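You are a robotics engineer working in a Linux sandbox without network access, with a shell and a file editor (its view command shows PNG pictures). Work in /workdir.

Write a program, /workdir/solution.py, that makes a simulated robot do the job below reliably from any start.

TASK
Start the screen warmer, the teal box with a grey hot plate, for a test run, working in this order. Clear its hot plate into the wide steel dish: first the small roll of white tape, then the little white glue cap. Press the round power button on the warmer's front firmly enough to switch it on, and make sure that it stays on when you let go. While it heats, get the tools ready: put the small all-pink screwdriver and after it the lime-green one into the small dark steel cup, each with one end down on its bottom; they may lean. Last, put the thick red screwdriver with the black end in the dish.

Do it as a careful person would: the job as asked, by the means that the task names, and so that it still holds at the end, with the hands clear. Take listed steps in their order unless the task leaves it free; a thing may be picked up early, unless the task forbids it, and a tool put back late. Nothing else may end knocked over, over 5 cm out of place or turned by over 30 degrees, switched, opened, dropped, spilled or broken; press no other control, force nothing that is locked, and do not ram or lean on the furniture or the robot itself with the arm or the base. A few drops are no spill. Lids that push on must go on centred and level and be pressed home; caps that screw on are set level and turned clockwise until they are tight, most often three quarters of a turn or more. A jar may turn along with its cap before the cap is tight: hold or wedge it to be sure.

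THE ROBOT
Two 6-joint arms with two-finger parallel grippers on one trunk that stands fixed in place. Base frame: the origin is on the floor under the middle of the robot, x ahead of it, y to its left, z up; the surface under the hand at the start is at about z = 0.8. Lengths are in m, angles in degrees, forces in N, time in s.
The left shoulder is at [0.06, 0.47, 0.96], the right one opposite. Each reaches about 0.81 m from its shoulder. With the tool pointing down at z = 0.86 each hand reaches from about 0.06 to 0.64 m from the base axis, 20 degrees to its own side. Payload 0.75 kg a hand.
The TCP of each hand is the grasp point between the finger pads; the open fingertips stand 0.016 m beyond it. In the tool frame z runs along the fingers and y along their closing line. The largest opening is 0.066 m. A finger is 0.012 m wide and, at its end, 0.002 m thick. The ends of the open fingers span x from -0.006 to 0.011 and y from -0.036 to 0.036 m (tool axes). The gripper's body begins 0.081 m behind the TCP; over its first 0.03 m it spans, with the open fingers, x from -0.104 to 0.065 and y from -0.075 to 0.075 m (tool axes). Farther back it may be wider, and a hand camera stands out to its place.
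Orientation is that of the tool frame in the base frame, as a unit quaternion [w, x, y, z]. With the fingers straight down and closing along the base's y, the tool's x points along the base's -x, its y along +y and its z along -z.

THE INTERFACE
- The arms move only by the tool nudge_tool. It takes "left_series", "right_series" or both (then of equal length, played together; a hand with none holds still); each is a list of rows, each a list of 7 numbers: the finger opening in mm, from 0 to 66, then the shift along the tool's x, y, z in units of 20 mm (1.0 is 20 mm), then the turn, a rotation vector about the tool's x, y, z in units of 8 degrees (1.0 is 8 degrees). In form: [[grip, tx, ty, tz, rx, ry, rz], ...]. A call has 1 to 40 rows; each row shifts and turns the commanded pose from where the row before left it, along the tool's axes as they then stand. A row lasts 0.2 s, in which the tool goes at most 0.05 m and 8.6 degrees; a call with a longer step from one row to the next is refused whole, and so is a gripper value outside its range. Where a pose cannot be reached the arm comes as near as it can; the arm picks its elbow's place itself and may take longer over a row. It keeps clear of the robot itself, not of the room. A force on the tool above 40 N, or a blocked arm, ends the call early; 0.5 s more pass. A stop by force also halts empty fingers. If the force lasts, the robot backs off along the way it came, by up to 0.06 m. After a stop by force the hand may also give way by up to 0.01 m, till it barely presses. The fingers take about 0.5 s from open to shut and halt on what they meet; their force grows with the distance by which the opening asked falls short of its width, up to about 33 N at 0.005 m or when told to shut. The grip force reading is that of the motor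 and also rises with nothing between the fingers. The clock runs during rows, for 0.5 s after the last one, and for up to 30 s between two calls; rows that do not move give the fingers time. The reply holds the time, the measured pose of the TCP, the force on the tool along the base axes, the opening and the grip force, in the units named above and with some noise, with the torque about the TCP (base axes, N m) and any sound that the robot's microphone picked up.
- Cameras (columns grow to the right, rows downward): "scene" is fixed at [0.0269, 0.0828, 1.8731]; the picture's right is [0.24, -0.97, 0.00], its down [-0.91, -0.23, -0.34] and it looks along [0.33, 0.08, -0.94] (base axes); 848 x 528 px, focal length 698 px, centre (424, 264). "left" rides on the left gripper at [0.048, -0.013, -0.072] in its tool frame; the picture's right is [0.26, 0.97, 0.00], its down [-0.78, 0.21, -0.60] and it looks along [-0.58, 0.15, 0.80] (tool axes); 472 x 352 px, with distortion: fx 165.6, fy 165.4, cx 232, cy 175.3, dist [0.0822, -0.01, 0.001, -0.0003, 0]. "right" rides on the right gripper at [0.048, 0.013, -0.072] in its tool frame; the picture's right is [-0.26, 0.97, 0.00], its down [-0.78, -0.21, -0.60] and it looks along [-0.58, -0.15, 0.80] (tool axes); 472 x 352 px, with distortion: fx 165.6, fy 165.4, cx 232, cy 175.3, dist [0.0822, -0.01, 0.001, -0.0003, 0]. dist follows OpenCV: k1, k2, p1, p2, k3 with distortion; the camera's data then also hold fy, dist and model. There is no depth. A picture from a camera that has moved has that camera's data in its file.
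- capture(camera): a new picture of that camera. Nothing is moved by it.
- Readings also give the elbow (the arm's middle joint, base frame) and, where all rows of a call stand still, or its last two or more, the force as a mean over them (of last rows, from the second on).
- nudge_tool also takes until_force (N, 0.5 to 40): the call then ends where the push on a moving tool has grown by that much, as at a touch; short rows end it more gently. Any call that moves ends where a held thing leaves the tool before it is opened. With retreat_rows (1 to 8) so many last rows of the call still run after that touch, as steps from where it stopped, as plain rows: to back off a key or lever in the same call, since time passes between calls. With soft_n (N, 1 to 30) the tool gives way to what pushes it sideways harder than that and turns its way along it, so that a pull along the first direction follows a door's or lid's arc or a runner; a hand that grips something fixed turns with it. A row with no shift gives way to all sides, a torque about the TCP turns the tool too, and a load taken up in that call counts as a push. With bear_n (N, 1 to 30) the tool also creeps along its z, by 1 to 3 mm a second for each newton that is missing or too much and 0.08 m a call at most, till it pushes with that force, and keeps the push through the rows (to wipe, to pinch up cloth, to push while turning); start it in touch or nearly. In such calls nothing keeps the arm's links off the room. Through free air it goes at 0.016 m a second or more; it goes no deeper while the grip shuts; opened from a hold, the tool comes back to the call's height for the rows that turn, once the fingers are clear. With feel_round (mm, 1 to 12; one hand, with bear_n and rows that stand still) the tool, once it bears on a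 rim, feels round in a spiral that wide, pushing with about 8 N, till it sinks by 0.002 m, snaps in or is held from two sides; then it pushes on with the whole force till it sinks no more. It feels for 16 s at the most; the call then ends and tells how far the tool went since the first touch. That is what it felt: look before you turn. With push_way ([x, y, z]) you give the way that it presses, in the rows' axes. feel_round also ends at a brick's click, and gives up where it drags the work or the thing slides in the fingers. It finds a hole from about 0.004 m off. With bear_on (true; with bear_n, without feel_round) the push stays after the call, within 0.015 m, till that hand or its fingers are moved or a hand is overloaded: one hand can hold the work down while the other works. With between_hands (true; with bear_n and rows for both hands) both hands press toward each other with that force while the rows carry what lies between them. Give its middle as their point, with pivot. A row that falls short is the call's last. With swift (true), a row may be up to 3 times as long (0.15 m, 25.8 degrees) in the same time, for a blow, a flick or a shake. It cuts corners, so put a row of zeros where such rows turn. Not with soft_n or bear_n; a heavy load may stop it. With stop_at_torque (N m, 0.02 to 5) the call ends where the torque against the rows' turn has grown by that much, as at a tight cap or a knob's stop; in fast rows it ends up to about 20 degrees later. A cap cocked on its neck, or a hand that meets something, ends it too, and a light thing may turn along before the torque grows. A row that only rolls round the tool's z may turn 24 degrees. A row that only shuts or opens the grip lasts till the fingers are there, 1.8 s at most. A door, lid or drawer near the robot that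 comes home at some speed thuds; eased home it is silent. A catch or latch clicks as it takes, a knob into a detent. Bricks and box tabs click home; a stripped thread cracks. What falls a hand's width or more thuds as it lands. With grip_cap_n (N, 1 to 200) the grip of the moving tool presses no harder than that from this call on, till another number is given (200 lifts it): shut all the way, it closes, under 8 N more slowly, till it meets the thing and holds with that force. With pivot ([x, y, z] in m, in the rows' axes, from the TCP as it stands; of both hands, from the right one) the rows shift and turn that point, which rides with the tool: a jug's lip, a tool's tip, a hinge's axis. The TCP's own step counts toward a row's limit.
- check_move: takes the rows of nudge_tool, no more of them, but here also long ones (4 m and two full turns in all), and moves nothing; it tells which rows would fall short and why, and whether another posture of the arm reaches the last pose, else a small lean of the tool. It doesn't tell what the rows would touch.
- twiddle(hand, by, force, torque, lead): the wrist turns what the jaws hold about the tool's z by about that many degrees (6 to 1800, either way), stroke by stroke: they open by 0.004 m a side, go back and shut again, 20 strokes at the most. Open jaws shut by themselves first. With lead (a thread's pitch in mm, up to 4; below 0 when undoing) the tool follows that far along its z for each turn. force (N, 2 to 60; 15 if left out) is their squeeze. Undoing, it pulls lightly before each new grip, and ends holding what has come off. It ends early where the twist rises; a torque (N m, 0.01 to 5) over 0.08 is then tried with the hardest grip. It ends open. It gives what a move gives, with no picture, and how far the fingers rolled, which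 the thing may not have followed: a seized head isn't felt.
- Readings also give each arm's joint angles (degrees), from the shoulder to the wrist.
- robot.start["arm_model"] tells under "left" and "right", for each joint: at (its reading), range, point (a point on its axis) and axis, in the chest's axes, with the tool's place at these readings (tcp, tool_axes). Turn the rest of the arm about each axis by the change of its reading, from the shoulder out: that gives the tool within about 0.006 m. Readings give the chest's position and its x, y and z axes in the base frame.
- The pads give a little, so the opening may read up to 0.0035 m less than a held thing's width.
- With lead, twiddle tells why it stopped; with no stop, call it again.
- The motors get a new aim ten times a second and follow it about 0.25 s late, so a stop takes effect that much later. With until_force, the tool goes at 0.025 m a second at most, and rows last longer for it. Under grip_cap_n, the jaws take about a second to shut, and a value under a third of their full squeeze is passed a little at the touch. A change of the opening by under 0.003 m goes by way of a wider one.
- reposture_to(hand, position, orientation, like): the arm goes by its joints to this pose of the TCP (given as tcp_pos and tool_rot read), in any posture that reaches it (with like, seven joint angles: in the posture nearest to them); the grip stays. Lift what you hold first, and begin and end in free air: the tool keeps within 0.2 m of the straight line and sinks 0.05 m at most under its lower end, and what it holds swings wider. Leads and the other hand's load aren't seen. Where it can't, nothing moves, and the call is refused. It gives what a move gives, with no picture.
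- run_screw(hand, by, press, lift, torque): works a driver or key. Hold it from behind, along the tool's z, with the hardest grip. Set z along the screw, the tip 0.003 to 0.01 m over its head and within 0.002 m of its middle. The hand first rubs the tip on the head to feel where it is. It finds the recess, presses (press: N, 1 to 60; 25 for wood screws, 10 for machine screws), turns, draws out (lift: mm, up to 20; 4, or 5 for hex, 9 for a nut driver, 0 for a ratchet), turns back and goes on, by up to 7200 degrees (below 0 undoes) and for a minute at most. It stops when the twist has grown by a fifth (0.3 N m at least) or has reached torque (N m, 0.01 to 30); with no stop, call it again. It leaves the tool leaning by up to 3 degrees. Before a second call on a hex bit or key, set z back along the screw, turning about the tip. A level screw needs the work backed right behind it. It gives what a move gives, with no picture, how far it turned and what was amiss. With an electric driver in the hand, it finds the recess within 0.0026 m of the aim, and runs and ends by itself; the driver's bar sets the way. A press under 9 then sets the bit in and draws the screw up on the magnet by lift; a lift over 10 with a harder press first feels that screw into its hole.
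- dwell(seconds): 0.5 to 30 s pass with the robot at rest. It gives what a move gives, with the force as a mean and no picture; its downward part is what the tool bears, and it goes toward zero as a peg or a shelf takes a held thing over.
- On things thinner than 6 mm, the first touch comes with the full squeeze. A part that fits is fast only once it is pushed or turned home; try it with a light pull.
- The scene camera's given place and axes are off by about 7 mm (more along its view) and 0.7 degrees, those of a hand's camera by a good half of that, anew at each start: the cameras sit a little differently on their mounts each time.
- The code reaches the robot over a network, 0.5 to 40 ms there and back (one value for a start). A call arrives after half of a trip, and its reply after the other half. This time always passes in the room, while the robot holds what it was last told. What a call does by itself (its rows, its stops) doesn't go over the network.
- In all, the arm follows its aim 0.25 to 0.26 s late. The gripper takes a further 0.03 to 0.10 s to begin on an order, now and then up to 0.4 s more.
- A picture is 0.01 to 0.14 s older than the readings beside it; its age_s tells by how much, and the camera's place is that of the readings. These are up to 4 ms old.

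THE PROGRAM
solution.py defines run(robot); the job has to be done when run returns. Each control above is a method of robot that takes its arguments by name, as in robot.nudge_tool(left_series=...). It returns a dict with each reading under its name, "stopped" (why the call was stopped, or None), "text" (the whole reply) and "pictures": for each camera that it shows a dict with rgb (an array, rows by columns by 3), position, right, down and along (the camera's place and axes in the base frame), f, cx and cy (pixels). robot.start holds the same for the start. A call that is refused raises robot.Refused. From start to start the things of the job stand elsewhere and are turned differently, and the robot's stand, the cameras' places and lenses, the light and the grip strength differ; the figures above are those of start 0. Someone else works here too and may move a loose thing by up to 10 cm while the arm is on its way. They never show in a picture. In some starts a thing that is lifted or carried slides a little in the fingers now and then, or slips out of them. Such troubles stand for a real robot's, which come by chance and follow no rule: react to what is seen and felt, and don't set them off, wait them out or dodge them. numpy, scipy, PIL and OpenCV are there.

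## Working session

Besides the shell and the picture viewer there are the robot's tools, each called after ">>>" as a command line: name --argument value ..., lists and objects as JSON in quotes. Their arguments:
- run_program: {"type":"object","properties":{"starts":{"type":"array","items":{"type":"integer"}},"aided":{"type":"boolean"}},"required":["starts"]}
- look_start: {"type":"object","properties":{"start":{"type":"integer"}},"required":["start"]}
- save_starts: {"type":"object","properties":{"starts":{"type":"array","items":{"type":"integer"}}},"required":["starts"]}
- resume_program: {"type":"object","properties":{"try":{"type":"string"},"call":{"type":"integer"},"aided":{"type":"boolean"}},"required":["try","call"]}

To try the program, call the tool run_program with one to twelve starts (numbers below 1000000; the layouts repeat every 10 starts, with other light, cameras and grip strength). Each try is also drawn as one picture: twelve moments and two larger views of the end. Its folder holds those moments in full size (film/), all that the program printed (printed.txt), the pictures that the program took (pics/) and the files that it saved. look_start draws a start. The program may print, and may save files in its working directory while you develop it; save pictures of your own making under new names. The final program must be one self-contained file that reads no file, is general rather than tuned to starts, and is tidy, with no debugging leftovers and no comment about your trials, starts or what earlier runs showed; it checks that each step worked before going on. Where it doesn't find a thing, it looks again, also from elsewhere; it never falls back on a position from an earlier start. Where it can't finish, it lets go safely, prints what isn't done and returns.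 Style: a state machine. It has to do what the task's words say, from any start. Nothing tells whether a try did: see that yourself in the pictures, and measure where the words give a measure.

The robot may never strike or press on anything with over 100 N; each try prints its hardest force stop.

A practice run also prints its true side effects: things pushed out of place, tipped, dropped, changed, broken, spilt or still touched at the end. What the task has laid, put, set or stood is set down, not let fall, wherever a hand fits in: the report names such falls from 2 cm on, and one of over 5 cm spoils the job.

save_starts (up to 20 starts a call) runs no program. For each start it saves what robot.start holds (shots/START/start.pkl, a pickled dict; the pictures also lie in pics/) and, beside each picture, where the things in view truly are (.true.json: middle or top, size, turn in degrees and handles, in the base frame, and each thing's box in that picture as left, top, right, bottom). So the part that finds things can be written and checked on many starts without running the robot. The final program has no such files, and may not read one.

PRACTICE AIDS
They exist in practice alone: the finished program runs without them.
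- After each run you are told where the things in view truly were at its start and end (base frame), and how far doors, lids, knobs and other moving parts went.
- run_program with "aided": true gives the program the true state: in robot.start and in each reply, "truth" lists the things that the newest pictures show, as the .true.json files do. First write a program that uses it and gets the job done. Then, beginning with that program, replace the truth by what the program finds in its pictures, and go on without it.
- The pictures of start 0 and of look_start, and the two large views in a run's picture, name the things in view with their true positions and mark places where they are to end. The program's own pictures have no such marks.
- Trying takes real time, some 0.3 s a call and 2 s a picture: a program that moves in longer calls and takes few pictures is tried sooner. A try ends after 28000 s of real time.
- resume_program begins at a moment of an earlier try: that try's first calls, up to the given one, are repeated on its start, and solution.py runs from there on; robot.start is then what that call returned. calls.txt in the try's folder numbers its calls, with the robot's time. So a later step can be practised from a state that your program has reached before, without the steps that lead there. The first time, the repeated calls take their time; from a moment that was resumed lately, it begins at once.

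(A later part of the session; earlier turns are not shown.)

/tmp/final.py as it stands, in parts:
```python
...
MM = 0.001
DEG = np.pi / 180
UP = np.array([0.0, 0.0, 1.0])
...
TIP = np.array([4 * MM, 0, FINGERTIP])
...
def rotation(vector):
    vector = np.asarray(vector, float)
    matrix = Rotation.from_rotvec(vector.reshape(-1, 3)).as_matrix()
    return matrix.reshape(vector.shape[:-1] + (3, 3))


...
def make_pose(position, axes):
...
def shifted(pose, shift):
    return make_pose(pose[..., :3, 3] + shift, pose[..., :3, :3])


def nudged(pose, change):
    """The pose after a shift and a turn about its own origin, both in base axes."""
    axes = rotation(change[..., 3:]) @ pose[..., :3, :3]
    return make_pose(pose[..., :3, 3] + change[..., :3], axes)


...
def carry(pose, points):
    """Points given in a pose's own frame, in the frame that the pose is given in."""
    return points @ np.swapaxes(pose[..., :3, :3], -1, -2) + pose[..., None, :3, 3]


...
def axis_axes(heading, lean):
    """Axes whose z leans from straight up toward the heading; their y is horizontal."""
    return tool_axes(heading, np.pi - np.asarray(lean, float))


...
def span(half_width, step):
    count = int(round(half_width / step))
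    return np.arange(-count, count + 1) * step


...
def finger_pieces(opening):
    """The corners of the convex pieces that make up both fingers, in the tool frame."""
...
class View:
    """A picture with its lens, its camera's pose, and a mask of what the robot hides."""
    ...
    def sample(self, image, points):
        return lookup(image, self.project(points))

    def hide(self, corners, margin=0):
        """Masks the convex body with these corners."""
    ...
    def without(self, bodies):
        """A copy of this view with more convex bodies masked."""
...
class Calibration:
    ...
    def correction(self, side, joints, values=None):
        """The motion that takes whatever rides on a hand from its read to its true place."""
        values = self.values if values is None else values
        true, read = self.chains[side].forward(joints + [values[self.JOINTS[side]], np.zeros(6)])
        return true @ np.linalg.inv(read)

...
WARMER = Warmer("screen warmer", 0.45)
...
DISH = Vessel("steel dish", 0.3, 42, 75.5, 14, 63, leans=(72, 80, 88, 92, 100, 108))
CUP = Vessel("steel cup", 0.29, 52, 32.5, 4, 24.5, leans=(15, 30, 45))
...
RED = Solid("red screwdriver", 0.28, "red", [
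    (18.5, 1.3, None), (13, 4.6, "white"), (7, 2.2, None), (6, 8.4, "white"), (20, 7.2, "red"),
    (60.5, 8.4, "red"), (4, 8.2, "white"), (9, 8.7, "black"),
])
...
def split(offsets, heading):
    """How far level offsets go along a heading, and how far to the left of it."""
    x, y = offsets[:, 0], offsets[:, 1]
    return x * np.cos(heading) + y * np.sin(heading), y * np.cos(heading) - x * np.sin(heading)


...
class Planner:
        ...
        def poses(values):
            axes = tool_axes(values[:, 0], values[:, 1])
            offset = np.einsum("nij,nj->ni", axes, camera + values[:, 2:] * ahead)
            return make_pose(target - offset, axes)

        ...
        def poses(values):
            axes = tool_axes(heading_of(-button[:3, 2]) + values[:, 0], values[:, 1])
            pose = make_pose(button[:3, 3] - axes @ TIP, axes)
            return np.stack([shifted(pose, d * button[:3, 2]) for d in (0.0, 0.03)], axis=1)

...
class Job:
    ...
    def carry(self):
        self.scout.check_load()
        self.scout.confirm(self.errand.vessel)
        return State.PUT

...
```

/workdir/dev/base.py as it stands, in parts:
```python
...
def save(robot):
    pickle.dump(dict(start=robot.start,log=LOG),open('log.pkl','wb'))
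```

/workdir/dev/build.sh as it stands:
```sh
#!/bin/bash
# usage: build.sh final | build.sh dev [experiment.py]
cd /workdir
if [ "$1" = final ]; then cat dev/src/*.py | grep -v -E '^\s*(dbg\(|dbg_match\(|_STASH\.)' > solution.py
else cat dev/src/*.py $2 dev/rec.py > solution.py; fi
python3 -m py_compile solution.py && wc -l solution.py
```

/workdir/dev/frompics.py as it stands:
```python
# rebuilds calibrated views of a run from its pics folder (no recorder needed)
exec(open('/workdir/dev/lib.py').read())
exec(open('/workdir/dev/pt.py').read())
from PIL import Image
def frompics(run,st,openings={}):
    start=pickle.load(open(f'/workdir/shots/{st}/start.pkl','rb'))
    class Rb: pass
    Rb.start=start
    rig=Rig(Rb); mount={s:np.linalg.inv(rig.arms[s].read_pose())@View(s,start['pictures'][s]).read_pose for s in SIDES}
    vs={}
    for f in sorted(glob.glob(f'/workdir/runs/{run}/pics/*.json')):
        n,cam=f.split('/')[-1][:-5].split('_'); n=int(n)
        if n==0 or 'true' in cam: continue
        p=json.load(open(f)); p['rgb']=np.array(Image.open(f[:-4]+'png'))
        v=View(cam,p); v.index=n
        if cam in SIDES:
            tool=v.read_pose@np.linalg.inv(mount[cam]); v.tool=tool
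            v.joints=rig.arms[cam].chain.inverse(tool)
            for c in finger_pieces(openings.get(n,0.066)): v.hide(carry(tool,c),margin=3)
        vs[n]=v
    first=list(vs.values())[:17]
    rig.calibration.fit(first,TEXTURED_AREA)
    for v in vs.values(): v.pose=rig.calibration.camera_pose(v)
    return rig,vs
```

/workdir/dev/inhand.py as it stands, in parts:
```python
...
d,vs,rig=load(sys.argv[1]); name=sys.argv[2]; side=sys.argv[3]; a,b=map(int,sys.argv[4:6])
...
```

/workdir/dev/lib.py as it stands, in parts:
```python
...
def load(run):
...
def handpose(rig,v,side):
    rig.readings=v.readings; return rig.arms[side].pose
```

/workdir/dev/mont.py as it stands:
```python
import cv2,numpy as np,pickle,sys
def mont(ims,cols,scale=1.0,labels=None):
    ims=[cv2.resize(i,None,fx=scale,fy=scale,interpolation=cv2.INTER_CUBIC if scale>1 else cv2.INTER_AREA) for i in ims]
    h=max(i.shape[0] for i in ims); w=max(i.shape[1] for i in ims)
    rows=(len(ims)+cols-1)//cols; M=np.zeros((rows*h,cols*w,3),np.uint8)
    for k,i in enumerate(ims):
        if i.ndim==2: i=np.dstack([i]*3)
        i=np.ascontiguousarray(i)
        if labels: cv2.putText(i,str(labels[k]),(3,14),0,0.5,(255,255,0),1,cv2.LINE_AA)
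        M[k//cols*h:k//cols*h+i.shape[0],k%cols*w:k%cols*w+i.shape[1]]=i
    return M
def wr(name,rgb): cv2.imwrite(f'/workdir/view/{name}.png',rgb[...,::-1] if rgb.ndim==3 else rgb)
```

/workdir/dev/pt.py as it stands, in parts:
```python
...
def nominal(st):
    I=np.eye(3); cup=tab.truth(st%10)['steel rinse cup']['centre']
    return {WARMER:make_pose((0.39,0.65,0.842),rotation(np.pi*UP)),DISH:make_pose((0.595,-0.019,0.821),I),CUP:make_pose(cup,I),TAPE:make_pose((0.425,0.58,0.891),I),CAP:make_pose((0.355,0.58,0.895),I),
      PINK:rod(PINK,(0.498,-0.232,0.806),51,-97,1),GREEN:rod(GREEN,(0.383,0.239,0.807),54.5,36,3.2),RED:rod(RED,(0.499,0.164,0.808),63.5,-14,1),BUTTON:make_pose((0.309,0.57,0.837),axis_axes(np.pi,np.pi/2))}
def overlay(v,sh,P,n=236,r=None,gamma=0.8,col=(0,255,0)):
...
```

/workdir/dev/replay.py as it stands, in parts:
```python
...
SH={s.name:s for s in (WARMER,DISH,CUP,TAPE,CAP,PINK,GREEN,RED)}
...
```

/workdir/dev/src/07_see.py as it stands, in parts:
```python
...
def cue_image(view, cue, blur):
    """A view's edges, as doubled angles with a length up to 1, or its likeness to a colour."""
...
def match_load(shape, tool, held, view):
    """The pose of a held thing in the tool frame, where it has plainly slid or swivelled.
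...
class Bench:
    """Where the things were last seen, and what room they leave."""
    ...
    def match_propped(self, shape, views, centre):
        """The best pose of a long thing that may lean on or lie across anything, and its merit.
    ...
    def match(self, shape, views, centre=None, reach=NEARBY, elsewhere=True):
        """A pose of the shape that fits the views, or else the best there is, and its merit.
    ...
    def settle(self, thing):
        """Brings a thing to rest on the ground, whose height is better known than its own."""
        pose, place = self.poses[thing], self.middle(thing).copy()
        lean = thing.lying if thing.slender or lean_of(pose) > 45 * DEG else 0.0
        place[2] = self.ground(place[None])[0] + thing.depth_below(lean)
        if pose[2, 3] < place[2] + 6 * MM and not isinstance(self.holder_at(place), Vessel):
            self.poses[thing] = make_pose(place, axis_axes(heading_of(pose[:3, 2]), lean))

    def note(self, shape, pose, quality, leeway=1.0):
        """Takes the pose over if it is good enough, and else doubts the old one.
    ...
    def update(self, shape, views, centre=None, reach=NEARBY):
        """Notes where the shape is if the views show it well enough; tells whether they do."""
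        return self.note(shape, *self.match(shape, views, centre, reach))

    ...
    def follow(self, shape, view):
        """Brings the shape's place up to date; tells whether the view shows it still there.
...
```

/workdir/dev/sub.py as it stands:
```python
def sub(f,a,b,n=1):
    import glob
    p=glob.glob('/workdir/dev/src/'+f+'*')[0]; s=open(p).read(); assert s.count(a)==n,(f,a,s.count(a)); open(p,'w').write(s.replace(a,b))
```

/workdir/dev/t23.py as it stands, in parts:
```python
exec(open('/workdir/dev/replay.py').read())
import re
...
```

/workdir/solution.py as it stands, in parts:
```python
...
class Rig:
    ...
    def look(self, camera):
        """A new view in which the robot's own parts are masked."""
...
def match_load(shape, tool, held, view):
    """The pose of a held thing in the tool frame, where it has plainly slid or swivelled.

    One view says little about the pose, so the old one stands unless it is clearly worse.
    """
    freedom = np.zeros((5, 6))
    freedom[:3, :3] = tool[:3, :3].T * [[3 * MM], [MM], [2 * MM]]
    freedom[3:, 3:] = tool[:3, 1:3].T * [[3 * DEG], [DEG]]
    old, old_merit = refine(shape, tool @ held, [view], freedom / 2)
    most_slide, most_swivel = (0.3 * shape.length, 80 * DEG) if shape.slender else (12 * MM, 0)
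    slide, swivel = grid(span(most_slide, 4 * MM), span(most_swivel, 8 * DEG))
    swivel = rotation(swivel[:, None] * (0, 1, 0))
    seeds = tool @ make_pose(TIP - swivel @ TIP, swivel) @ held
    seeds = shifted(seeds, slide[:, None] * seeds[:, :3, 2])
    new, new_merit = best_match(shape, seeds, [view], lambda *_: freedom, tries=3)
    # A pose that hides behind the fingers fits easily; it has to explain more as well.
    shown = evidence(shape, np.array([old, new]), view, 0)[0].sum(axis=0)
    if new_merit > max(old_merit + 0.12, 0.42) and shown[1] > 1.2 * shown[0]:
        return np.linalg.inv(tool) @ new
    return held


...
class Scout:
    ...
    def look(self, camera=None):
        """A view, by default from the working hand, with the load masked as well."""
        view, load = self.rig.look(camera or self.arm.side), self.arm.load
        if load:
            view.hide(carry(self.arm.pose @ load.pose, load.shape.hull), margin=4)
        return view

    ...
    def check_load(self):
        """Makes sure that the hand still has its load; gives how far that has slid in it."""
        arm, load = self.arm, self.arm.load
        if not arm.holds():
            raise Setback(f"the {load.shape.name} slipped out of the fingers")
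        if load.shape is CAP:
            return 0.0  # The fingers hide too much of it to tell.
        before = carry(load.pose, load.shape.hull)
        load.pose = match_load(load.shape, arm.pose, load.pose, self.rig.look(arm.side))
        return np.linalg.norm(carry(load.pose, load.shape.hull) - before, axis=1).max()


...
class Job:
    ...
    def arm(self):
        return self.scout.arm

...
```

```bash
cd /workdir && cat > dev/t24.py <<'EOF'
exec(open('/workdir/dev/frompics.py').read())
rig,vs=frompics('030_start408',408)
def dbg(*a): print('   dbg',*a)
T={}
for n,op in {279:.066,281:.066,286:.031,288:.031,295:.015,297:.015,300:.015}.items():
    v=vs[n]; v.clear[:]=1; T[n]=rig.calibration.correction('left',v.joints)@v.tool
    for c in finger_pieces(op): v.hide(carry(T[n],c),margin=3)
pickle.dump(({n:dict(vs[n].__dict__) for n in vs if 270<n<305},T),open('/workdir/dev/v408.pkl','wb'))
B=Bench(); B.first_view=vs[4]; B.table=0.8
N=nominal(408)
for s in (WARMER,DISH,CUP,RED): B.poses[s]=N[s]
seen=[vs[279],vs[281],vs[282]]; place=N[RED][:3,3]
for m in (B.match(RED,seen,place),B.match_propped(RED,seen,place)): print('find',m[1],m[0][:3,3],m[0][:3,2])
B.note(RED,*B.match(RED,seen,place)); B.settle(RED)
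for n in (286,288): B.follow(RED,vs[n])
print(B.poses[RED][:3,3],B.poses[RED][:3,2])
g=shifted(T[295],np.zeros(3)); g[2,3]=0.8135
held=np.linalg.inv(g)@B.poses[RED]; held[1,3]=0; print('held',held[:3,3],held[:3,2])
ims=[]
for dz in (-3,0,3):
  h=held.copy(); h[2,3]+=dz*MM
  for n in (295,300):
    new=match_load(RED,T[n],h,vs[n]); print(dz,n,new[:3,3],new[:3,2])
    if dz==0: ims.append(overlay(vs[n],RED,T[n]@new,n=400,r=0.07))
Image.fromarray(np.hstack(ims)).save('/workdir/view/a.png')
EOF
python3 dev/t24.py
```

```text
Traceback (most recent call last):
  File "/workdir/dev/t24.py", line 9, in <module>
    B=Bench(); B.first_view=vs[4]; B.table=0.8
                            ~~^^^
KeyError: 4
```

```bash
cd /workdir && sed -i 's/B.first_view=vs\[4\]/B.first_view=list(vs.values())[0]/' dev/t24.py && ls runs/030_start408/pics | grep png | head -22 | tr '\n' ' ' && python3 dev/t24.py
```

```text
000_left.png 000_right.png 000_scene.png 005_scene.png 007_right.png 010_right.png 012_right.png 015_right.png 017_right.png 020_right.png 022_right.png 025_right.png 029_left.png 032_left.png 034_left.png 037_left.png 039_left.png 042_left.png 044_left.png 047_left.png 050_left.png 052_left.png    dbg in place red screwdriver 0.37 [-1.1582 -2.165   1.4073]
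   dbg propped red screwdriver 0.37 [0.4966 0.1622 0.8087] [-0.9714  0.2365  0.02  ]
find 0.42073961395068626 [0.4925 0.1632 0.8095] [-0.97    0.2432  0.0032]
find 0.26665278994558106 [0.4966 0.1622 0.8087] [-0.9714  0.2365  0.02  ]
   dbg in place red screwdriver 0.37 [-1.1582 -2.165   1.4073]
   dbg follow red screwdriver 0.5 [ 1.943  -1.0269 -1.0068] 286
   dbg follow red screwdriver 0.45 [-0.3416  0.3727  0.2542] 288
[0.4941 0.1625 0.8078] [-0.9718  0.2359  0.0044]
held [-0.0116  0.      0.0061] [-0.9996 -0.0067  0.0289]
   dbg load red screwdriver 0.26 0.36 [0.3812 0.372 ] [ 15.9125   2.2741 -11.0788   0.6919  60.9013  -1.1072] 295
-3 295 [-0.0116  0.      0.0031] [-0.9996 -0.0067  0.0289]
   dbg load red screwdriver 0.12 0.17 [0.2088 0.2227] [ 6.7178 -0.7233  2.8581 -0.1278 23.8067  0.6011] 300
-3 300 [-0.0116  0.      0.0031] [-0.9996 -0.0067  0.0289]
   dbg load red screwdriver 0.33 0.25 [0.4934 0.3737] [ 3.8852  0.2925  2.7214  0.4008 20.6737 -1.8858] 295
0 295 [-0.0116  0.      0.0061] [-0.9996 -0.0067  0.0289]
   dbg load red screwdriver 0.15 0.16 [0.2165 0.2065] [ 5.4028 -0.5598  2.0299 -0.1403 23.3539  0.6599] 300
0 300 [-0.0116  0.      0.0061] [-0.9996 -0.0067  0.0289]
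   dbg load red screwdriver 0.35 0.35 [0.498  0.4974] [ 1.0797 -0.304   0.0466  0.      0.2884 -0.0557] 295
3 295 [-0.0116  0.      0.0091] [-0.9996 -0.0067  0.0289]
   dbg load red screwdriver 0.17 0.18 [0.2368 0.2608] [ 2.5588 -1.5556  5.8241  0.2666 22.2166 -1.2542] 300
3 300 [-0.0116  0.      0.0091] [-0.9996 -0.0067  0.0289]
```

View /workdir/view/a.png

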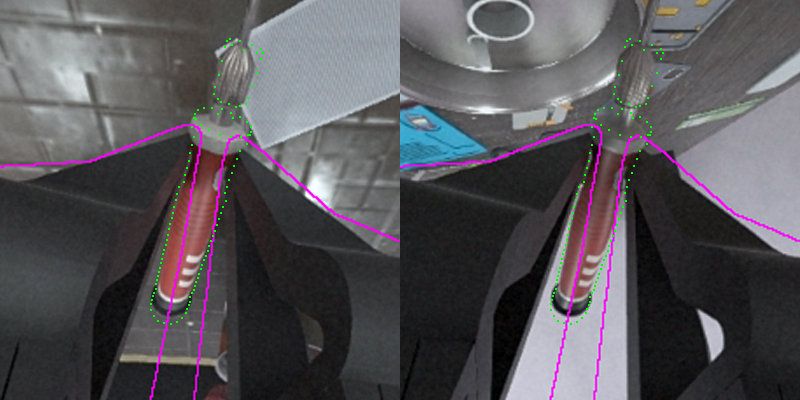

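```bash
cd /workdir; grep -B1 -H SLID runs/0{1[5-9],2*}_start*/dbg.txt | grep load | cut -c1-200; echo; grep -h "\] load" runs/0{1[5-9],2*}_start*/dbg.txt | wc -l; cat dev/inhand.py; grep -n "class Load" -B2 -A12 dev/src/*; grep -h "\] load" runs/0{1[5-9],2*}_start*/dbg.txt | python3 -c "
import sys,re,collections,numpy as np
R=collections.defaultdict(list)
for l in sys.stdin:
    m=re.search(r'load ([a-z\- ]+) ([\-\d.]+) ([\-\d.]+)',l); R[m[1]].append((float(m[2]),float(m[3])))
for k,v in R.items():
    v=np.array(v); print(k,len(v),'old pct',np.percentile(v[:,0],[0,10,50,90]),'gain pct',np.percentile(v[:,1]-v[:,0],[50,90,99,100]).round(2))
"
```

```text
runs/015_start62/dbg.txt-[269 644s] load red screwdriver 0.23 0.43 [0.2132 0.2653] [30.8796 -2.0442 -5.9645  0.0637 66.338  -0.1019] 88
runs/019_start231/dbg.txt-[273 612s] load red screwdriver 0.38 0.51 [0.3939 0.5992] [-4.9598  0.0498  2.1118  0.     -4.7153  1.7156] 88
runs/024_start285/dbg.txt-[74 192s] load tape roll 0.15 0.43 [0.2236 0.3034] [-11.3313  -0.9064  -2.8963   0.1149  15.6519  -0.8175] 30

497
exec(open('/workdir/dev/lib.py').read())
d,vs,rig=load(sys.argv[1]); name=sys.argv[2]; side=sys.argv[3]; a,b=map(int,sys.argv[4:6])
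for i,(n,k,r) in enumerate(d['calls']):
    if 'truth' in r and a<=i+1<=b and n=='nudge_tool':
        rig.readings=r; P=rig.arms[side].pose
        for t in r['truth']:
            if name in t['name']:
                c=np.array(t['centre']); print(i+1,'tcp',P[:3,3],'tilt',round(180-lean_of(P)/DEG),'true',c,'in hand',((c-P[:3,3])@P[:3,:3]*1e3).round(1),'tilt',t['tilt'],'yaw',t['yaw'],t['foot_top_z'],'open',round(rig.arms[side].opening*1e3,1),[x['centre'][:2] for x in r['truth'] if len(sys.argv)>6 and sys.argv[6] in x['name']])
dev/src/08_plan.py-13-
dev/src/08_plan.py-14-@dataclass
dev/src/08_plan.py:15:class Load:
dev/src/08_plan.py-16-    """A thing in the fingers, its pose in the tool frame, and the tool's as it was taken."""
dev/src/08_plan.py-17-
dev/src/08_plan.py-18-    shape: Solid
dev/src/08_plan.py-19-    pose: np.ndarray
dev/src/08_plan.py-20-    taken_at: np.ndarray
dev/src/08_plan.py-21-    setbacks: int = 0
dev/src/08_plan.py-22-
dev/src/08_plan.py-23-
dev/src/08_plan.py-24-def shortfall(room, wanted):
dev/src/08_plan.py-25-    """Zero with as much room as is wanted, one with none, and more beyond that."""
dev/src/08_plan.py-26-    return np.maximum(1 - room / wanted, 0) ** 2
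dev/src/08_plan.py-27-
tape roll 137 old pct [0.15  0.4   0.53  0.654] gain pct [0.01 0.03 0.09 0.28]
pink screwdriver 121 old pct [0.35 0.45 0.56 0.66] gain pct [0.02 0.04 0.07 0.12]
lime-green screwdriver 126 old pct [0.2   0.315 0.61  0.65 ] gain pct [0.02 0.05 0.11 0.15]
red screwdriver 113 old pct [0.13  0.272 0.42  0.548] gain pct [0.03 0.09 0.2  0.21]
```

```bash
cd /workdir && cat > dev/t25.py <<'EOF'
exec(open('/workdir/dev/replay.py').read())
import re
def patch(shape,pose,view):
    room=view.without([]); room.clear[:]=1; room.hide(carry(pose,shape.hull),margin=25)
    bare=copy.copy(view); bare.clear=1-room.clear
    return sum(cue_image(bare,t,0) for t in shape.tints).clip(0,1)
out=[];ims=[]
for run in sys.argv[1:]:
    try: d,vs,rig=load(run)
    except Exception as e: continue
    L=[s for s in d['stash'] if s[2]==-2 and SH[s[0]].slender]
    for a,b in zip(L,L[1:]):
        if a[0]!=b[0] or b[3][0]-a[3][0]>4: continue
        sh=SH[a[0]]; va,vb=vs[a[3][0]],vs[b[3][0]]
        if va.camera!=vb.camera: continue
        vb2=copy.copy(vb); vb2.pose=va.pose
        A,Bm=patch(sh,a[1],va),patch(sh,a[1],vb2)
        iou=np.minimum(A,Bm).sum()/np.maximum(A,Bm).sum(); kept=np.minimum(A,Bm).sum()/A.sum()
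        out.append((iou,kept,run,sh.name[:5],a[3][0],b[3][0],A.sum(),Bm.sum(),va.rgb,vb.rgb,A,Bm))
out.sort(key=lambda o:o[0])
for nm in ('pink ','lime-','red s'):
    x=np.array([o[:2] for o in out if o[3]==nm]); print(nm,len(x),'iou',np.percentile(x[:,0],[0,10,25,50,90]).round(2),'kept',np.percentile(x[:,1],[0,10,25,50,90]).round(2))
for o in out[:16]: print(round(o[0],2),round(o[1],2),*o[2:6],round(o[6]),round(o[7]))
pickle.dump(out,open('/tmp/t25.pkl','wb'))
EOF
python3 dev/t25.py $(ls -d runs/01[5-9]_start* runs/02[0-58]_start* | sed 's#runs/##')
```

```text
pink  55 iou [0.6  0.67 0.71 0.77 0.84] kept [0.73 0.8  0.84 0.88 0.93]
lime- 58 iou [0.73 0.78 0.8  0.83 0.86] kept [0.76 0.81 0.84 0.87 0.89]
red s 52 iou [0.45 0.56 0.62 0.73 0.84] kept [0.49 0.62 0.68 0.79 0.9 ]
0.45 0.51 016_start103 red s 106 109 3402 2148
0.46 0.57 023_start271 red s 111 114 1556 1280
0.47 0.49 025_start271 red s 111 114 5010 2584
0.52 0.58 015_start30 red s 96 99 1226 847
0.54 0.59 018_start215 red s 85 88 1810 1242
0.56 0.65 020_start240 red s 89 92 1505 1222
0.58 0.62 024_start281 red s 85 88 1357 929
0.58 0.62 020_start244 red s 85 88 3753 2519
0.59 0.63 020_start242 red s 85 88 2001 1375
0.6 0.73 020_start217 pink  57 60 1712 1632
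0.6 0.63 018_start210 red s 85 88 3355 2250
0.6 0.73 025_start270 red s 118 121 1410 1338
0.6 0.67 015_start62 red s 85 88 2218 1715
0.62 0.73 016_start105 pink  75 78 1926 1739
0.62 0.64 018_start212 red s 85 88 632 420
0.63 0.75 017_start203 red s 94 97 1403 1314
```

```bash
cd /workdir && python3 - <<'EOF'
import pickle,sys,numpy as np,cv2
sys.path.insert(0,'dev')
from mont import mont,wr
out=pickle.load(open('/tmp/t25.pkl','rb')); ims=[];lab=[]
for o in [out[i] for i in (0,1,2,3,9,13)]:
    ys,xs=np.nonzero(o[10]>0.5); cx,cy=int(np.median(xs)),int(np.median(ys))
    def c(im):
        if im.ndim==2: im=np.dstack([np.uint8(im*255)]*3)
        else: im=(255*(im/255.)**0.7).astype(np.uint8)
        return cv2.getRectSubPix(im,(150,190),(cx,cy))
    ims+=[c(o[8]),c(o[9]),c(o[10]),c(o[11])]; lab+=[o[2][4:],'','','']
wr('a',mont(ims,8,1,lab))
EOF
```

```text
(no output)
```

View /workdir/view/a.png

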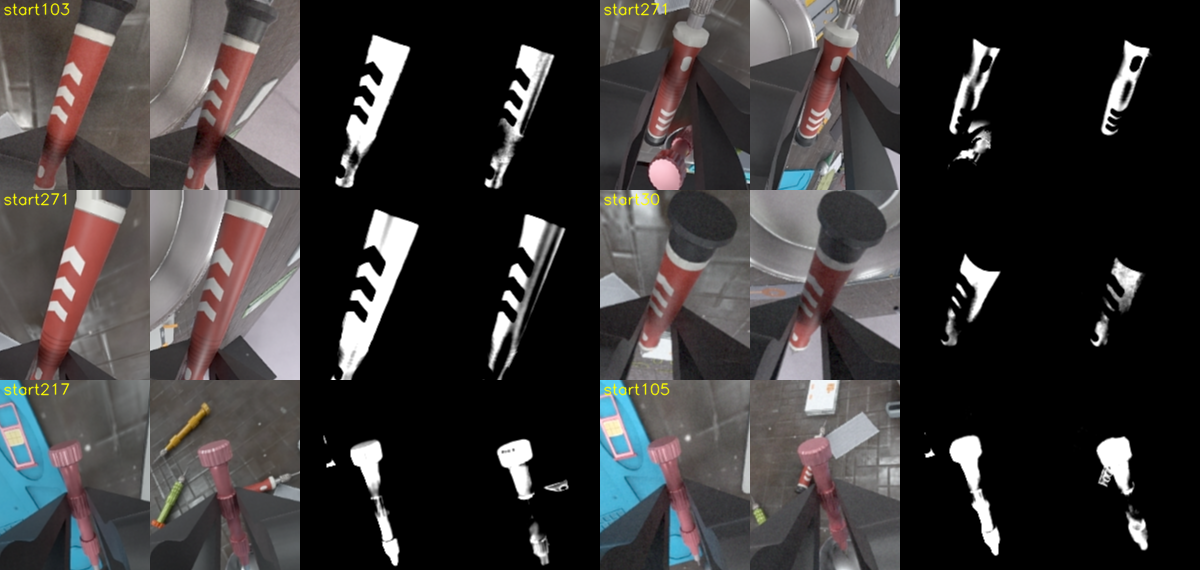

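```bash
cd /workdir && grep -n "def span" -A4 dev/src/02* && cat > dev/t26.py <<'EOF'
exec(open('/workdir/dev/replay.py').read())
def profile(shape,pose,view,k,thr):
    likeness=np.max([cue_image(view,t,0) for t in shape.tints],axis=0)
    return view.sample(cv2.dilate(likeness,np.ones((k,k))),carry(pose,span(0.7*shape.length,MM)[:,None]*UP))>thr
out=collections.defaultdict(list)
for run in sys.argv[1:]:
    try: d,vs,rig=load(run)
    except Exception as e: continue
    L=[s for s in d['stash'] if s[2]==-2 and SH[s[0]].slender]
    for a,b in zip(L,L[1:]):
        if a[0]!=b[0] or b[3][0]-a[3][0]>4: continue
        sh=SH[a[0]]; va,vb=vs[a[3][0]],vs[b[3][0]]
        if va.camera!=vb.camera: continue
        vb2=copy.copy(vb); vb2.pose=va.pose
        tool=handpose(rig,va,va.camera)
        for k,thr in ((9,0.5),(9,0.2),(13,0.2)):
            A,Bm=profile(sh,a[1],va,k,thr),profile(sh,a[1],vb2,k,thr)
            # the same picture read along a displaced axis stands in for a real slide or swivel
            sl=profile(sh,shifted(a[1],8*MM*a[1][:3,2]),vb2,k,thr)
            sw=[]
            for ang in (25,-25):
                R=rotation(np.array([0,ang*DEG,0])); P=tool@make_pose(TIP-R@TIP,R)@np.linalg.inv(tool)@a[1]
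                sw.append((A!=profile(sh,P,vb2,k,thr)).sum())
            out[sh.name,k,thr].append(((A!=Bm).sum(),(A!=sl).sum(),*sw,run))
for key,x in sorted(out.items()):
    y=np.array([o[:4] for o in x],float)
    print(key,len(x),'still 50/75/90/100',np.percentile(y[:,0],[50,75,90,100]),'slide8 0/10/50',np.percentile(y[:,1],[0,10,50]),'swivel25 0/10/50',np.percentile(y[:,2:],[0,10,50]),[(int(o[0]),o[4][:3]+o[4][9:]) for o in sorted(x)[-3:]])
EOF
python3 dev/t26.py $(ls -d runs/01[5-9]_start* runs/02[0-58]_start* | sed 's#runs/##')
```

```text
88:def span(half_width, step):
89-    count = int(round(half_width / step))
90-    return np.arange(-count, count + 1) * step
91-
92-
('lime-green screwdriver', 9, 0.2) 58 still 50/75/90/100 [ 2.  5.  8. 20.] slide8 0/10/50 [ 6.  10.7 15. ] swivel25 0/10/50 [ 0.  4. 12.] [(12, '019231'), (14, '017203'), (20, '01573')]
('lime-green screwdriver', 9, 0.5) 58 still 50/75/90/100 [ 3.   5.   9.3 19. ] slide8 0/10/50 [ 6. 10. 16.] swivel25 0/10/50 [ 1.  5. 12.] [(14, '017203'), (14, '019231'), (19, '01573')]
('lime-green screwdriver', 13, 0.2) 58 still 50/75/90/100 [ 2.5  5.   8.  24. ] slide8 0/10/50 [ 6.  10.7 15. ] swivel25 0/10/50 [ 1.  4. 12.] [(14, '017203'), (14, '019231'), (24, '01573')]
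('pink screwdriver', 9, 0.2) 55 still 50/75/90/100 [ 3.   5.   7.6 16. ] slide8 0/10/50 [ 8.  11.4 17. ] swivel25 0/10/50 [ 1.  2. 11.] [(10, '018210'), (15, '01530'), (16, '020217')]
('pink screwdriver', 9, 0.5) 55 still 50/75/90/100 [ 5.   7.   9.6 18. ] slide8 0/10/50 [ 9. 11. 18.] swivel25 0/10/50 [ 1.  3. 11.] [(15, '017203'), (16, '020217'), (18, '016105')]
('pink screwdriver', 13, 0.2) 55 still 50/75/90/100 [ 3.   5.   8.6 17. ] slide8 0/10/50 [ 8.  12.4 17. ] swivel25 0/10/50 [ 1.  2. 11.] [(14, '01530'), (17, '018210'), (17, '020217')]
('red screwdriver', 9, 0.2) 52 still 50/75/90/100 [ 4.   8.  11.9 44. ] slide8 0/10/50 [ 8.  11.1 17. ] swivel25 0/10/50 [ 1.  4. 12.] [(20, '020218'), (23, '020242'), (44, '028388')]
('red screwdriver', 9, 0.5) 52 still 50/75/90/100 [ 4.   8.  12.9 41. ] slide8 0/10/50 [ 8.  11.1 17. ] swivel25 0/10/50 [ 2.  4. 12.] [(23, '020242'), (35, '01530'), (41, '028388')]
('red screwdriver', 13, 0.2) 52 still 50/75/90/100 [ 4.    7.25 13.9  41.  ] slide8 0/10/50 [ 8. 12. 17.] swivel25 0/10/50 [ 2.  4. 11.] [(18, '020242'), (39, '028388'), (41, '020218')]
```

```bash
cd /workdir && nproc && free -g | head -2 && cat > dev/t27_data.py <<'EOF'
exec(open('/workdir/dev/replay.py').read())
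out=[]
for run in sys.argv[1:]:
    try: d,vs,rig=load(run)
    except Exception as e: continue
    slid=False
    for s in d['stash']:
        if s[2]==-2 and SH[s[0]].slender:
            v=vs[s[3][0]]; tool=handpose(rig,v,v.camera); op=rig.arms[v.camera].opening
            if run in('015_start62',) and s[3][0]>88: continue
            out.append((run,s[0],s[3][0],tool,np.linalg.inv(tool)@s[1],op,{k:v.__dict__[k] for k in('camera','rgb','pose','focal','centre','distortion','index')}))
D,T=pickle.load(open('/workdir/dev/v408.pkl','rb'))
held=make_pose((-0.0116,0,0.0091),axis_axes(np.pi,88.4*DEG))
for n in (295,300): out.append(('408',RED.name,n,T[n],held,0.015,{k:D[n][k] for k in('camera','rgb','pose','focal','centre','distortion','index')}))
pickle.dump(out,open('/tmp/loads.pkl','wb')); print(len(out))
EOF
python3 dev/t27_data.py $(ls -d runs/01[5-9]_start* runs/02[0-58]_start* | sed 's#runs/##')
cat > dev/t27.py <<'EOF'
import os; os.environ['OMP_NUM_THREADS']=os.environ['OPENBLAS_NUM_THREADS']='1'
exec(open('/workdir/dev/replay.py').read())
cv2.setNumThreads(1)
from multiprocessing import Pool
L=pickle.load(open('/tmp/loads.pkl','rb'))
LOG=[]
def dbg(*a):
    if a[0]=='load': LOG.append(a)
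def mk(x,extra):
    v=View.__new__(View); v.__dict__.update(x[6]); v.clear=np.ones(v.rgb.shape[:2],np.float32)
    if extra is not None:
        for c in finger_pieces(x[5]+extra): v.hide(carry(x[3],c),margin=3)
    return v
def err(sh,a,b): return np.linalg.norm(carry(a,sh.spine[[0,-1]])-carry(b,sh.spine[[0,-1]]),axis=1).max()/MM
def one(i):
    x=L[i]; sh=SH[x[1]]; r=np.random.default_rng(i); res=[]
    R=rotation(np.array([0,r.choice([-1,1])*r.uniform(20,50)*DEG,0])); sw=make_pose(TIP-R@TIP,R)@x[4]
    sl=shifted(x[4],r.choice([-1,1])*12*MM*x[4][:3,2])
    for extra in (0,8*MM,None):
        v=mk(x,extra); row=[]
        for prior in (x[4],sw,sl):
            new=match_load(sh,x[3],prior,v); a=LOG[-1]
            row.append((a[2],a[3],a[4][0],a[4][1],err(sh,new,x[4]),err(sh,prior,x[4]),abs(a[5][4])))
        res.append(row)
    return res
if __name__=='__main__':
    with Pool(int(sys.argv[1])) as p: R=np.array(p.map(one,range(len(L)),chunksize=4))
    pickle.dump(R,open('/tmp/t27.pkl','wb')); names=np.array([x[1] for x in L])
    for nm in sorted(set(names)):
        for k,lab in enumerate(('masked','+8mm','unmasked')):
            r=R[names==nm,k]; s=r[:,0]; big=s[:,6]>20
            print(nm[:5],lab,len(r),'old merit',np.percentile(s[:,0],[0,10,50]).round(2),'false>15mm',(s[:,4]>15).sum(),'best is far off',big.sum(),'their gain',np.sort((s[:,1]-s[:,0])[big])[-4:].round(2),'| swivel fixed',(r[:,1,4]<12).sum(),'slide fixed',(r[:,2,4]<7).sum())
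EOF
time python3 dev/t27.py 4
```

```text
2
               total        used        free      shared  buff/cache   available
Mem:               3           0           1           0           2           3
359
lime- masked 126 old merit [0.2  0.32 0.61] false>15mm 0 best is far off 11 their gain [0.06 0.11 0.11 0.15] | swivel fixed 46 slide fixed 7
lime- +8mm 126 old merit [0.31 0.44 0.57] false>15mm 1 best is far off 11 their gain [0.03 0.03 0.04 0.05] | swivel fixed 63 slide fixed 18
lime- unmasked 126 old merit [0.28 0.42 0.51] false>15mm 1 best is far off 1 their gain [-0.04] | swivel fixed 84 slide fixed 33
pink  masked 121 old merit [0.35 0.45 0.56] false>15mm 0 best is far off 5 their gain [-0.04  0.    0.01  0.12] | swivel fixed 42 slide fixed 26
pink  +8mm 121 old merit [0.36 0.43 0.55] false>15mm 1 best is far off 6 their gain [-0.04 -0.01  0.01  0.07] | swivel fixed 67 slide fixed 44
pink  unmasked 121 old merit [0.34 0.45 0.54] false>15mm 0 best is far off 5 their gain [0.01 0.01 0.04 0.13] | swivel fixed 87 slide fixed 67
red s masked 112 old merit [0.13 0.29 0.42] false>15mm 0 best is far off 19 their gain [0.14 0.15 0.15 0.16] | swivel fixed 38 slide fixed 26
red s +8mm 112 old merit [0.26 0.34 0.43] false>15mm 1 best is far off 11 their gain [0.04 0.05 0.06 0.07] | swivel fixed 52 slide fixed 28
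red s unmasked 112 old merit [0.26 0.36 0.42] false>15mm 0 best is far off 1 their gain [0.01] | swivel fixed 59 slide fixed 30
real	3m39.240s
user	7m13.119s
sys	0m1.075s
```

```bash
cd /workdir; sed -i 's/if s\[2\]==-2 and SH\[s\[0\]\].slender:/if s[2]==-2:/' dev/t27_data.py && python3 dev/t27_data.py $(ls -d runs/01[5-9]_start* runs/02[0-58]_start* | sed 's#runs/##') && cat > dev/t28.py <<'EOF'
src=open('/workdir/dev/t27.py').read().split('def one')[0]; exec(src)
def cand(sh,tool,prior,v):
    match_load(sh,tool,prior,v); a=LOG[-1]
    return a,nudged(prior,a[5]*([MM]*3+[DEG]*3))
def one(i):
    x=L[i]; sh=SH[x[1]]; r=np.random.default_rng(i); res=[]
    R=rotation(np.array([0,r.choice([-1,1])*r.uniform(20,50)*DEG,0])); sw=make_pose(TIP-R@TIP,R)@x[4]
    sl=shifted(x[4],r.choice([-1,1])*(12 if sh.slender else 8)*MM*x[4][:3,2])
    for k,prior in enumerate((x[4],sw if sh.slender else x[4],sl)):
        v=mk(x,0 if (k==1 and not sh.slender) else None)
        a,new=cand(sh,x[3],prior,v)
        res.append((a[2],a[3],a[4][0],a[4][1],err(sh,new,x[4]),err(sh,prior,x[4]),abs(a[5][4])))
    return res
if __name__=='__main__':
    with Pool(2) as p: R=np.array(p.map(one,range(len(L)),chunksize=4))
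    pickle.dump((R,[x[:3] for x in L]),open('/tmp/t28.pkl','wb'))
EOF
time python3 dev/t28.py && cat > dev/t28b.py <<'EOF'
import pickle,numpy as np
np.set_printoptions(suppress=True,precision=2,linewidth=200)
R,L=pickle.load(open('/tmp/t28.pkl','rb')); names=np.array([x[1] for x in L])
for nm in sorted(set(names)):
    r=R[names==nm]; ids=[x for x in L if x[1]==nm]; s=r[:,0]; g=s[:,1]-s[:,0]
    print(nm,len(r),'old',np.percentile(s[:,0],[0,10,50]))
    for j in np.argsort(-g)[:6]: print('    still',ids[j][0],ids[j][2],'gain',round(g[j],2),s[j])
    for gain,least in ((0.12,0.42),(0.12,0.35),(0.1,0.3),(0.15,0.3)):
        acc=(r[...,1]-r[...,0]>gain)&(r[...,1]>least)
        print('   rule',gain,least,'still: accepted',acc[:,0].sum(),'>12mm',(acc[:,0]&(r[:,0,4]>12)).sum(),*[f'| {lab}: better {(acc[:,k]&(r[:,k,4]<0.7*r[:,k,5])).sum()} worse {(acc[:,k]&(r[:,k,4]>1.2*r[:,k,5]+1)).sum()}' for k,lab in((1,'swivel'),(2,'slide'))])
EOF
python3 dev/t28b.py
```

```text
484
lime-green screwdriver 126 old [0.28 0.42 0.51]
    still 016_start102 182 gain 0.15 [ 0.37  0.52  0.89  1.17 22.31  0.   12.86]
    still 025_start271 90 gain 0.09 [ 0.45  0.54  1.04  1.22 15.56  0.    9.13]
    still 023_start276 84 gain 0.08 [0.52 0.6  1.25 1.36 8.56 0.   6.77]
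    still 025_start275 95 gain 0.07 [0.57 0.64 1.36 1.49 5.4  0.   0.81]
    still 022_start250 115 gain 0.07 [0.45 0.52 1.08 1.23 4.91 0.   0.47]
    still 016_start104 129 gain 0.07 [0.53 0.6  1.23 1.34 4.51 0.   0.81]
   rule 0.12 0.42 still: accepted 1 >12mm 1 | swivel: better 107 worse 0 | slide: better 46 worse 6
   rule 0.12 0.35 still: accepted 1 >12mm 1 | swivel: better 111 worse 0 | slide: better 47 worse 7
   rule 0.1 0.3 still: accepted 1 >12mm 1 | swivel: better 117 worse 0 | slide: better 61 worse 12
   rule 0.15 0.3 still: accepted 1 >12mm 1 | swivel: better 98 worse 0 | slide: better 36 worse 3
pink screwdriver 121 old [0.34 0.45 0.54]
    still 024_start281 60 gain 0.13 [ 0.35  0.48  0.92  1.04 33.64  0.   22.03]
    still 021_start253 70 gain 0.09 [ 0.39  0.48  0.98  1.09 10.55  0.    5.75]
    still 015_start62 57 gain 0.08 [ 0.48  0.56  1.16  0.92 43.88  0.   17.85]
    still 025_start294 89 gain 0.08 [0.49 0.57 1.25 1.36 4.55 0.   1.  ]
    still 025_start294 77 gain 0.08 [0.53 0.61 1.35 1.41 3.49 0.   1.07]
    still 016_start105 78 gain 0.07 [ 0.36  0.43  0.86  0.96 11.22  0.    7.64]
   rule 0.12 0.42 still: accepted 1 >12mm 1 | swivel: better 101 worse 1 | slide: better 75 worse 9
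   rule 0.12 0.35 still: accepted 1 >12mm 1 | swivel: better 102 worse 1 | slide: better 76 worse 9
   rule 0.1 0.3 still: accepted 1 >12mm 1 | swivel: better 107 worse 1 | slide: better 85 worse 10
   rule 0.15 0.3 still: accepted 0 >12mm 0 | swivel: better 95 worse 1 | slide: better 54 worse 7
red screwdriver 112 old [0.26 0.36 0.42]
    still 025_start270 121 gain 0.11 [ 0.36  0.47  0.87  1.04 11.99  0.    7.28]
    still 022_start264 124 gain 0.1 [ 0.39  0.49  0.81  1.04 12.47  0.    9.78]
    still 022_start262 114 gain 0.1 [ 0.4   0.5   0.89  1.24 21.1   0.    8.16]
    still 022_start262 117 gain 0.09 [ 0.37  0.46  0.82  1.13 22.44  0.    8.71]
    still 022_start250 144 gain 0.09 [0.35 0.44 0.84 0.98 6.77 0.   2.23]
    still 017_start203 97 gain 0.09 [0.4  0.49 1.02 1.11 8.81 0.   6.82]
   rule 0.12 0.42 still: accepted 0 >12mm 0 | swivel: better 77 worse 0 | slide: better 37 worse 2
   rule 0.12 0.35 still: accepted 0 >12mm 0 | swivel: better 95 worse 0 | slide: better 42 worse 2
   rule 0.1 0.3 still: accepted 1 >12mm 0 | swivel: better 102 worse 1 | slide: better 52 worse 9
   rule 0.15 0.3 still: accepted 0 >12mm 0 | swivel: better 88 worse 0 | slide: better 26 worse 1
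tape roll 125 old [0.09 0.43 0.59]
    still 024_start285 30 gain 0.47 [ 0.09  0.56  0.22  1.27 10.15  0.    2.43]
    still 024_start285 31 gain 0.17 [0.22 0.39 0.63 0.51 9.88 0.   2.5 ]
    still 023_start276 27 gain 0.08 [ 0.41  0.49  0.92  0.62 12.81  0.    5.71]
    still 025_start293 49 gain 0.05 [0.37 0.42 0.51 0.53 3.16 0.   2.96]
    still 016_start104 30 gain 0.04 [0.61 0.65 1.44 1.45 1.9  0.   0.  ]
    still 025_start293 46 gain 0.04 [0.42 0.46 0.56 0.58 2.81 0.   2.63]
   rule 0.12 0.42 still: accepted 1 >12mm 0 | swivel: better 0 worse 2 | slide: better 113 worse 1
   rule 0.12 0.35 still: accepted 2 >12mm 0 | swivel: better 0 worse 2 | slide: better 117 worse 1
   rule 0.1 0.3 still: accepted 2 >12mm 0 | swivel: better 0 worse 2 | slide: better 122 worse 1
   rule 0.15 0.3 still: accepted 2 >12mm 0 | swivel: better 0 worse 2 | slide: better 116 worse 1
real	1m39.991s
user	3m15.558s
sys	0m1.696s
```

```bash
cd /workdir && cat > dev/t28b.py <<'EOF'
import pickle,numpy as np
np.set_printoptions(suppress=True,precision=2,linewidth=200)
R,L=pickle.load(open('/tmp/t28.pkl','rb')); names=np.array([x[1] for x in L])
for gain,least,sh in ((0.12,0.42,1.2),(0.12,0.35,1.2),(0.14,0.35,1.2),(0.15,0.35,1.2),(0.15,0.35,1.0),(0.15,0.35,0),(0.17,0.35,0)):
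    acc=(R[...,1]-R[...,0]>gain)&(R[...,1]>least)&(R[...,3]>sh*R[...,2]); m=names!='tape roll'
    f=lambda m,k: f'better {(acc[m,k]&(R[m,k,4]<0.7*R[m,k,5])).sum()} worse {(acc[m,k]&(R[m,k,4]>1.2*R[m,k,5]+1)).sum()}'
    print(gain,least,sh,'still',[(L[i][0],L[i][2]) for i in np.flatnonzero(acc[:,0])],'| swivel',f(m,1),'| slide',f(m,2),'| tape',f(~m,2))
for i,x in enumerate(L):
    if x[0] in('408','015_start62') and 'red' in x[1]: print(x,R[i,0])
EOF
python3 dev/t28b.py; grep -n "load\|SETBACK\|=====" runs/016_start102/dbg.txt | tail -30 | cut -c1-170
```

```text
0.12 0.42 1.2 still [('016_start102', 182), ('024_start285', 30)] | swivel better 277 worse 0 | slide better 151 worse 12 | tape better 98 worse 1
0.12 0.35 1.2 still [('016_start102', 182), ('024_start285', 30)] | swivel better 299 worse 0 | slide better 157 worse 13 | tape better 101 worse 1
0.14 0.35 1.2 still [('016_start102', 182), ('024_start285', 30)] | swivel better 278 worse 0 | slide better 127 worse 8 | tape better 101 worse 1
0.15 0.35 1.2 still [('016_start102', 182), ('024_start285', 30)] | swivel better 273 worse 0 | slide better 114 worse 8 | tape better 101 worse 1
0.15 0.35 1.0 still [('016_start102', 182), ('024_start285', 30)] | swivel better 278 worse 1 | slide better 116 worse 11 | tape better 113 worse 1
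0.15 0.35 0 still [('016_start102', 182), ('024_start285', 30), ('024_start285', 31)] | swivel better 278 worse 1 | slide better 116 worse 11 | tape better 113 worse 1
0.17 0.35 0 still [('024_start285', 30)] | swivel better 250 worse 1 | slide better 67 worse 8 | tape better 109 worse 1
('015_start62', 'red screwdriver', 85) [ 0.32  0.31  0.76  0.75 25.72  0.   12.22]
('015_start62', 'red screwdriver', 88) [ 0.3   0.34  0.75  0.78 28.2   0.   17.45]
('408', 'red screwdriver', 295) [0.44 0.44 0.98 0.98 1.38 0.   0.01]
('408', 'red screwdriver', 300) [ 0.26  0.27  0.58  0.62 25.96  0.    7.87]
604:[501 1243s] ===== PICK lime-green screwdriver
615:[513 1284s] ===== CARRY lime-green screwdriver
616:[514 1284s] load lime-green screwdriver 0.32 0.38 [0.2082 0.2485] [  6.9697  -0.2018 -37.6303   0.0847 -56.0004   0.1593] 179
620:[517 1292s] ===== PUT lime-green screwdriver
623:[519 1299s] load lime-green screwdriver 0.32 0.35 [0.2054 0.2308] [  2.8895   0.0565 -34.278    0.0434 -48.0007   0.0976] 182
629:[528 1314s] ===== CHECK lime-green screwdriver
641:[537 1339s] ===== NEXT lime-green screwdriver
645:[538 1339s] ===== FIND red screwdriver
652:[543 1351s] ===== PICK red screwdriver
666:[558 1384s] ===== CARRY red screwdriver
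667:[559 1384s] load red screwdriver 0.47 0.56 [0.592  0.7557] [-2.9679  1.8442 -0.4837  0.0205 -9.5742  0.2932] 193
671:[562 1391s] ===== PUT red screwdriver
674:[564 1397s] load red screwdriver 0.38 0.45 [0.4797 0.5941] [-4.345   0.377   4.0364 -0.0351 11.6284  0.25  ] 196
683:[576 1414s] ===== CHECK red screwdriver
720:[596 1481s] SETBACK the glue cap is not seen resting in the steel dish
721:[596 1481s] ===== RECOVER red screwdriver
722:[601 1492s] ===== NEXT red screwdriver
725:[602 1492s] ===== FIND glue cap
824:[694 1782s] SETBACK the glue cap is not to be seen
825:[694 1782s] ===== RECOVER glue cap
826:[699 1793s] ===== NEXT glue cap
828:[700 1793s] ===== FIND glue cap
910:[781 2022s] SETBACK the glue cap is not to be seen
911:[781 2022s] ===== RECOVER glue cap
912:[786 2059s] ===== NEXT glue cap
915:[787 2059s] ===== FIND glue cap
1016:[880 2359s] SETBACK the glue cap is not to be seen
1017:[880 2359s] ===== RECOVER glue cap
1018:[885 2373s] ===== NEXT glue cap
1019:[885 2373s] ===== FINISH glue cap
```

```bash
cd /workdir && cat > /tmp/ed.py <<'EOF'
exec(open('/workdir/dev/sub.py').read())
sub('07','''    # A pose that hides behind the fingers fits easily; it has to explain more as well.
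''','''    # A pose that is partly out of the picture fits easily; it has to explain more as well.
''')
sub('07','max(old_merit + 0.12, 0.42)','max(old_merit + 0.14, 0.35)')
sub('09','''        before = carry(load.pose, load.shape.hull)
        load.pose = match_load(load.shape, arm.pose, load.pose, self.rig.look(arm.side))
''','''        view = self.rig.look(arm.side)
        view.clear[:] = 1  # The fingers' mask would hide the load's outline along with them.
        before = carry(load.pose, load.shape.hull)
        load.pose = match_load(load.shape, arm.pose, load.pose, view)
''')
EOF
python3 /tmp/ed.py && bash dev/build.sh final && diff solution.py dev/final_029.py.txt; cp solution.py dev/final_032.py.txt; python3 -c "import ast;ast.parse(open('solution.py').read())"; awk 'length>100' solution.py | wc -l
```

```text
2396 solution.py
1234c1234
<     # A pose that is partly out of the picture fits easily; it has to explain more as well.
---
>     # A pose that hides behind the fingers fits easily; it has to explain more as well.
1236c1236
<     if new_merit > max(old_merit + 0.14, 0.35) and shown[1] > 1.2 * shown[0]:
---
>     if new_merit > max(old_merit + 0.12, 0.42) and shown[1] > 1.2 * shown[0]:
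2125,2126d2124
<         view = self.rig.look(arm.side)
<         view.clear[:] = 1  # The fingers' mask would hide the load's outline along with them.
2128c2126
<         load.pose = match_load(load.shape, arm.pose, load.pose, view)
---
>         load.pose = match_load(load.shape, arm.pose, load.pose, self.rig.look(arm.side))
0
```

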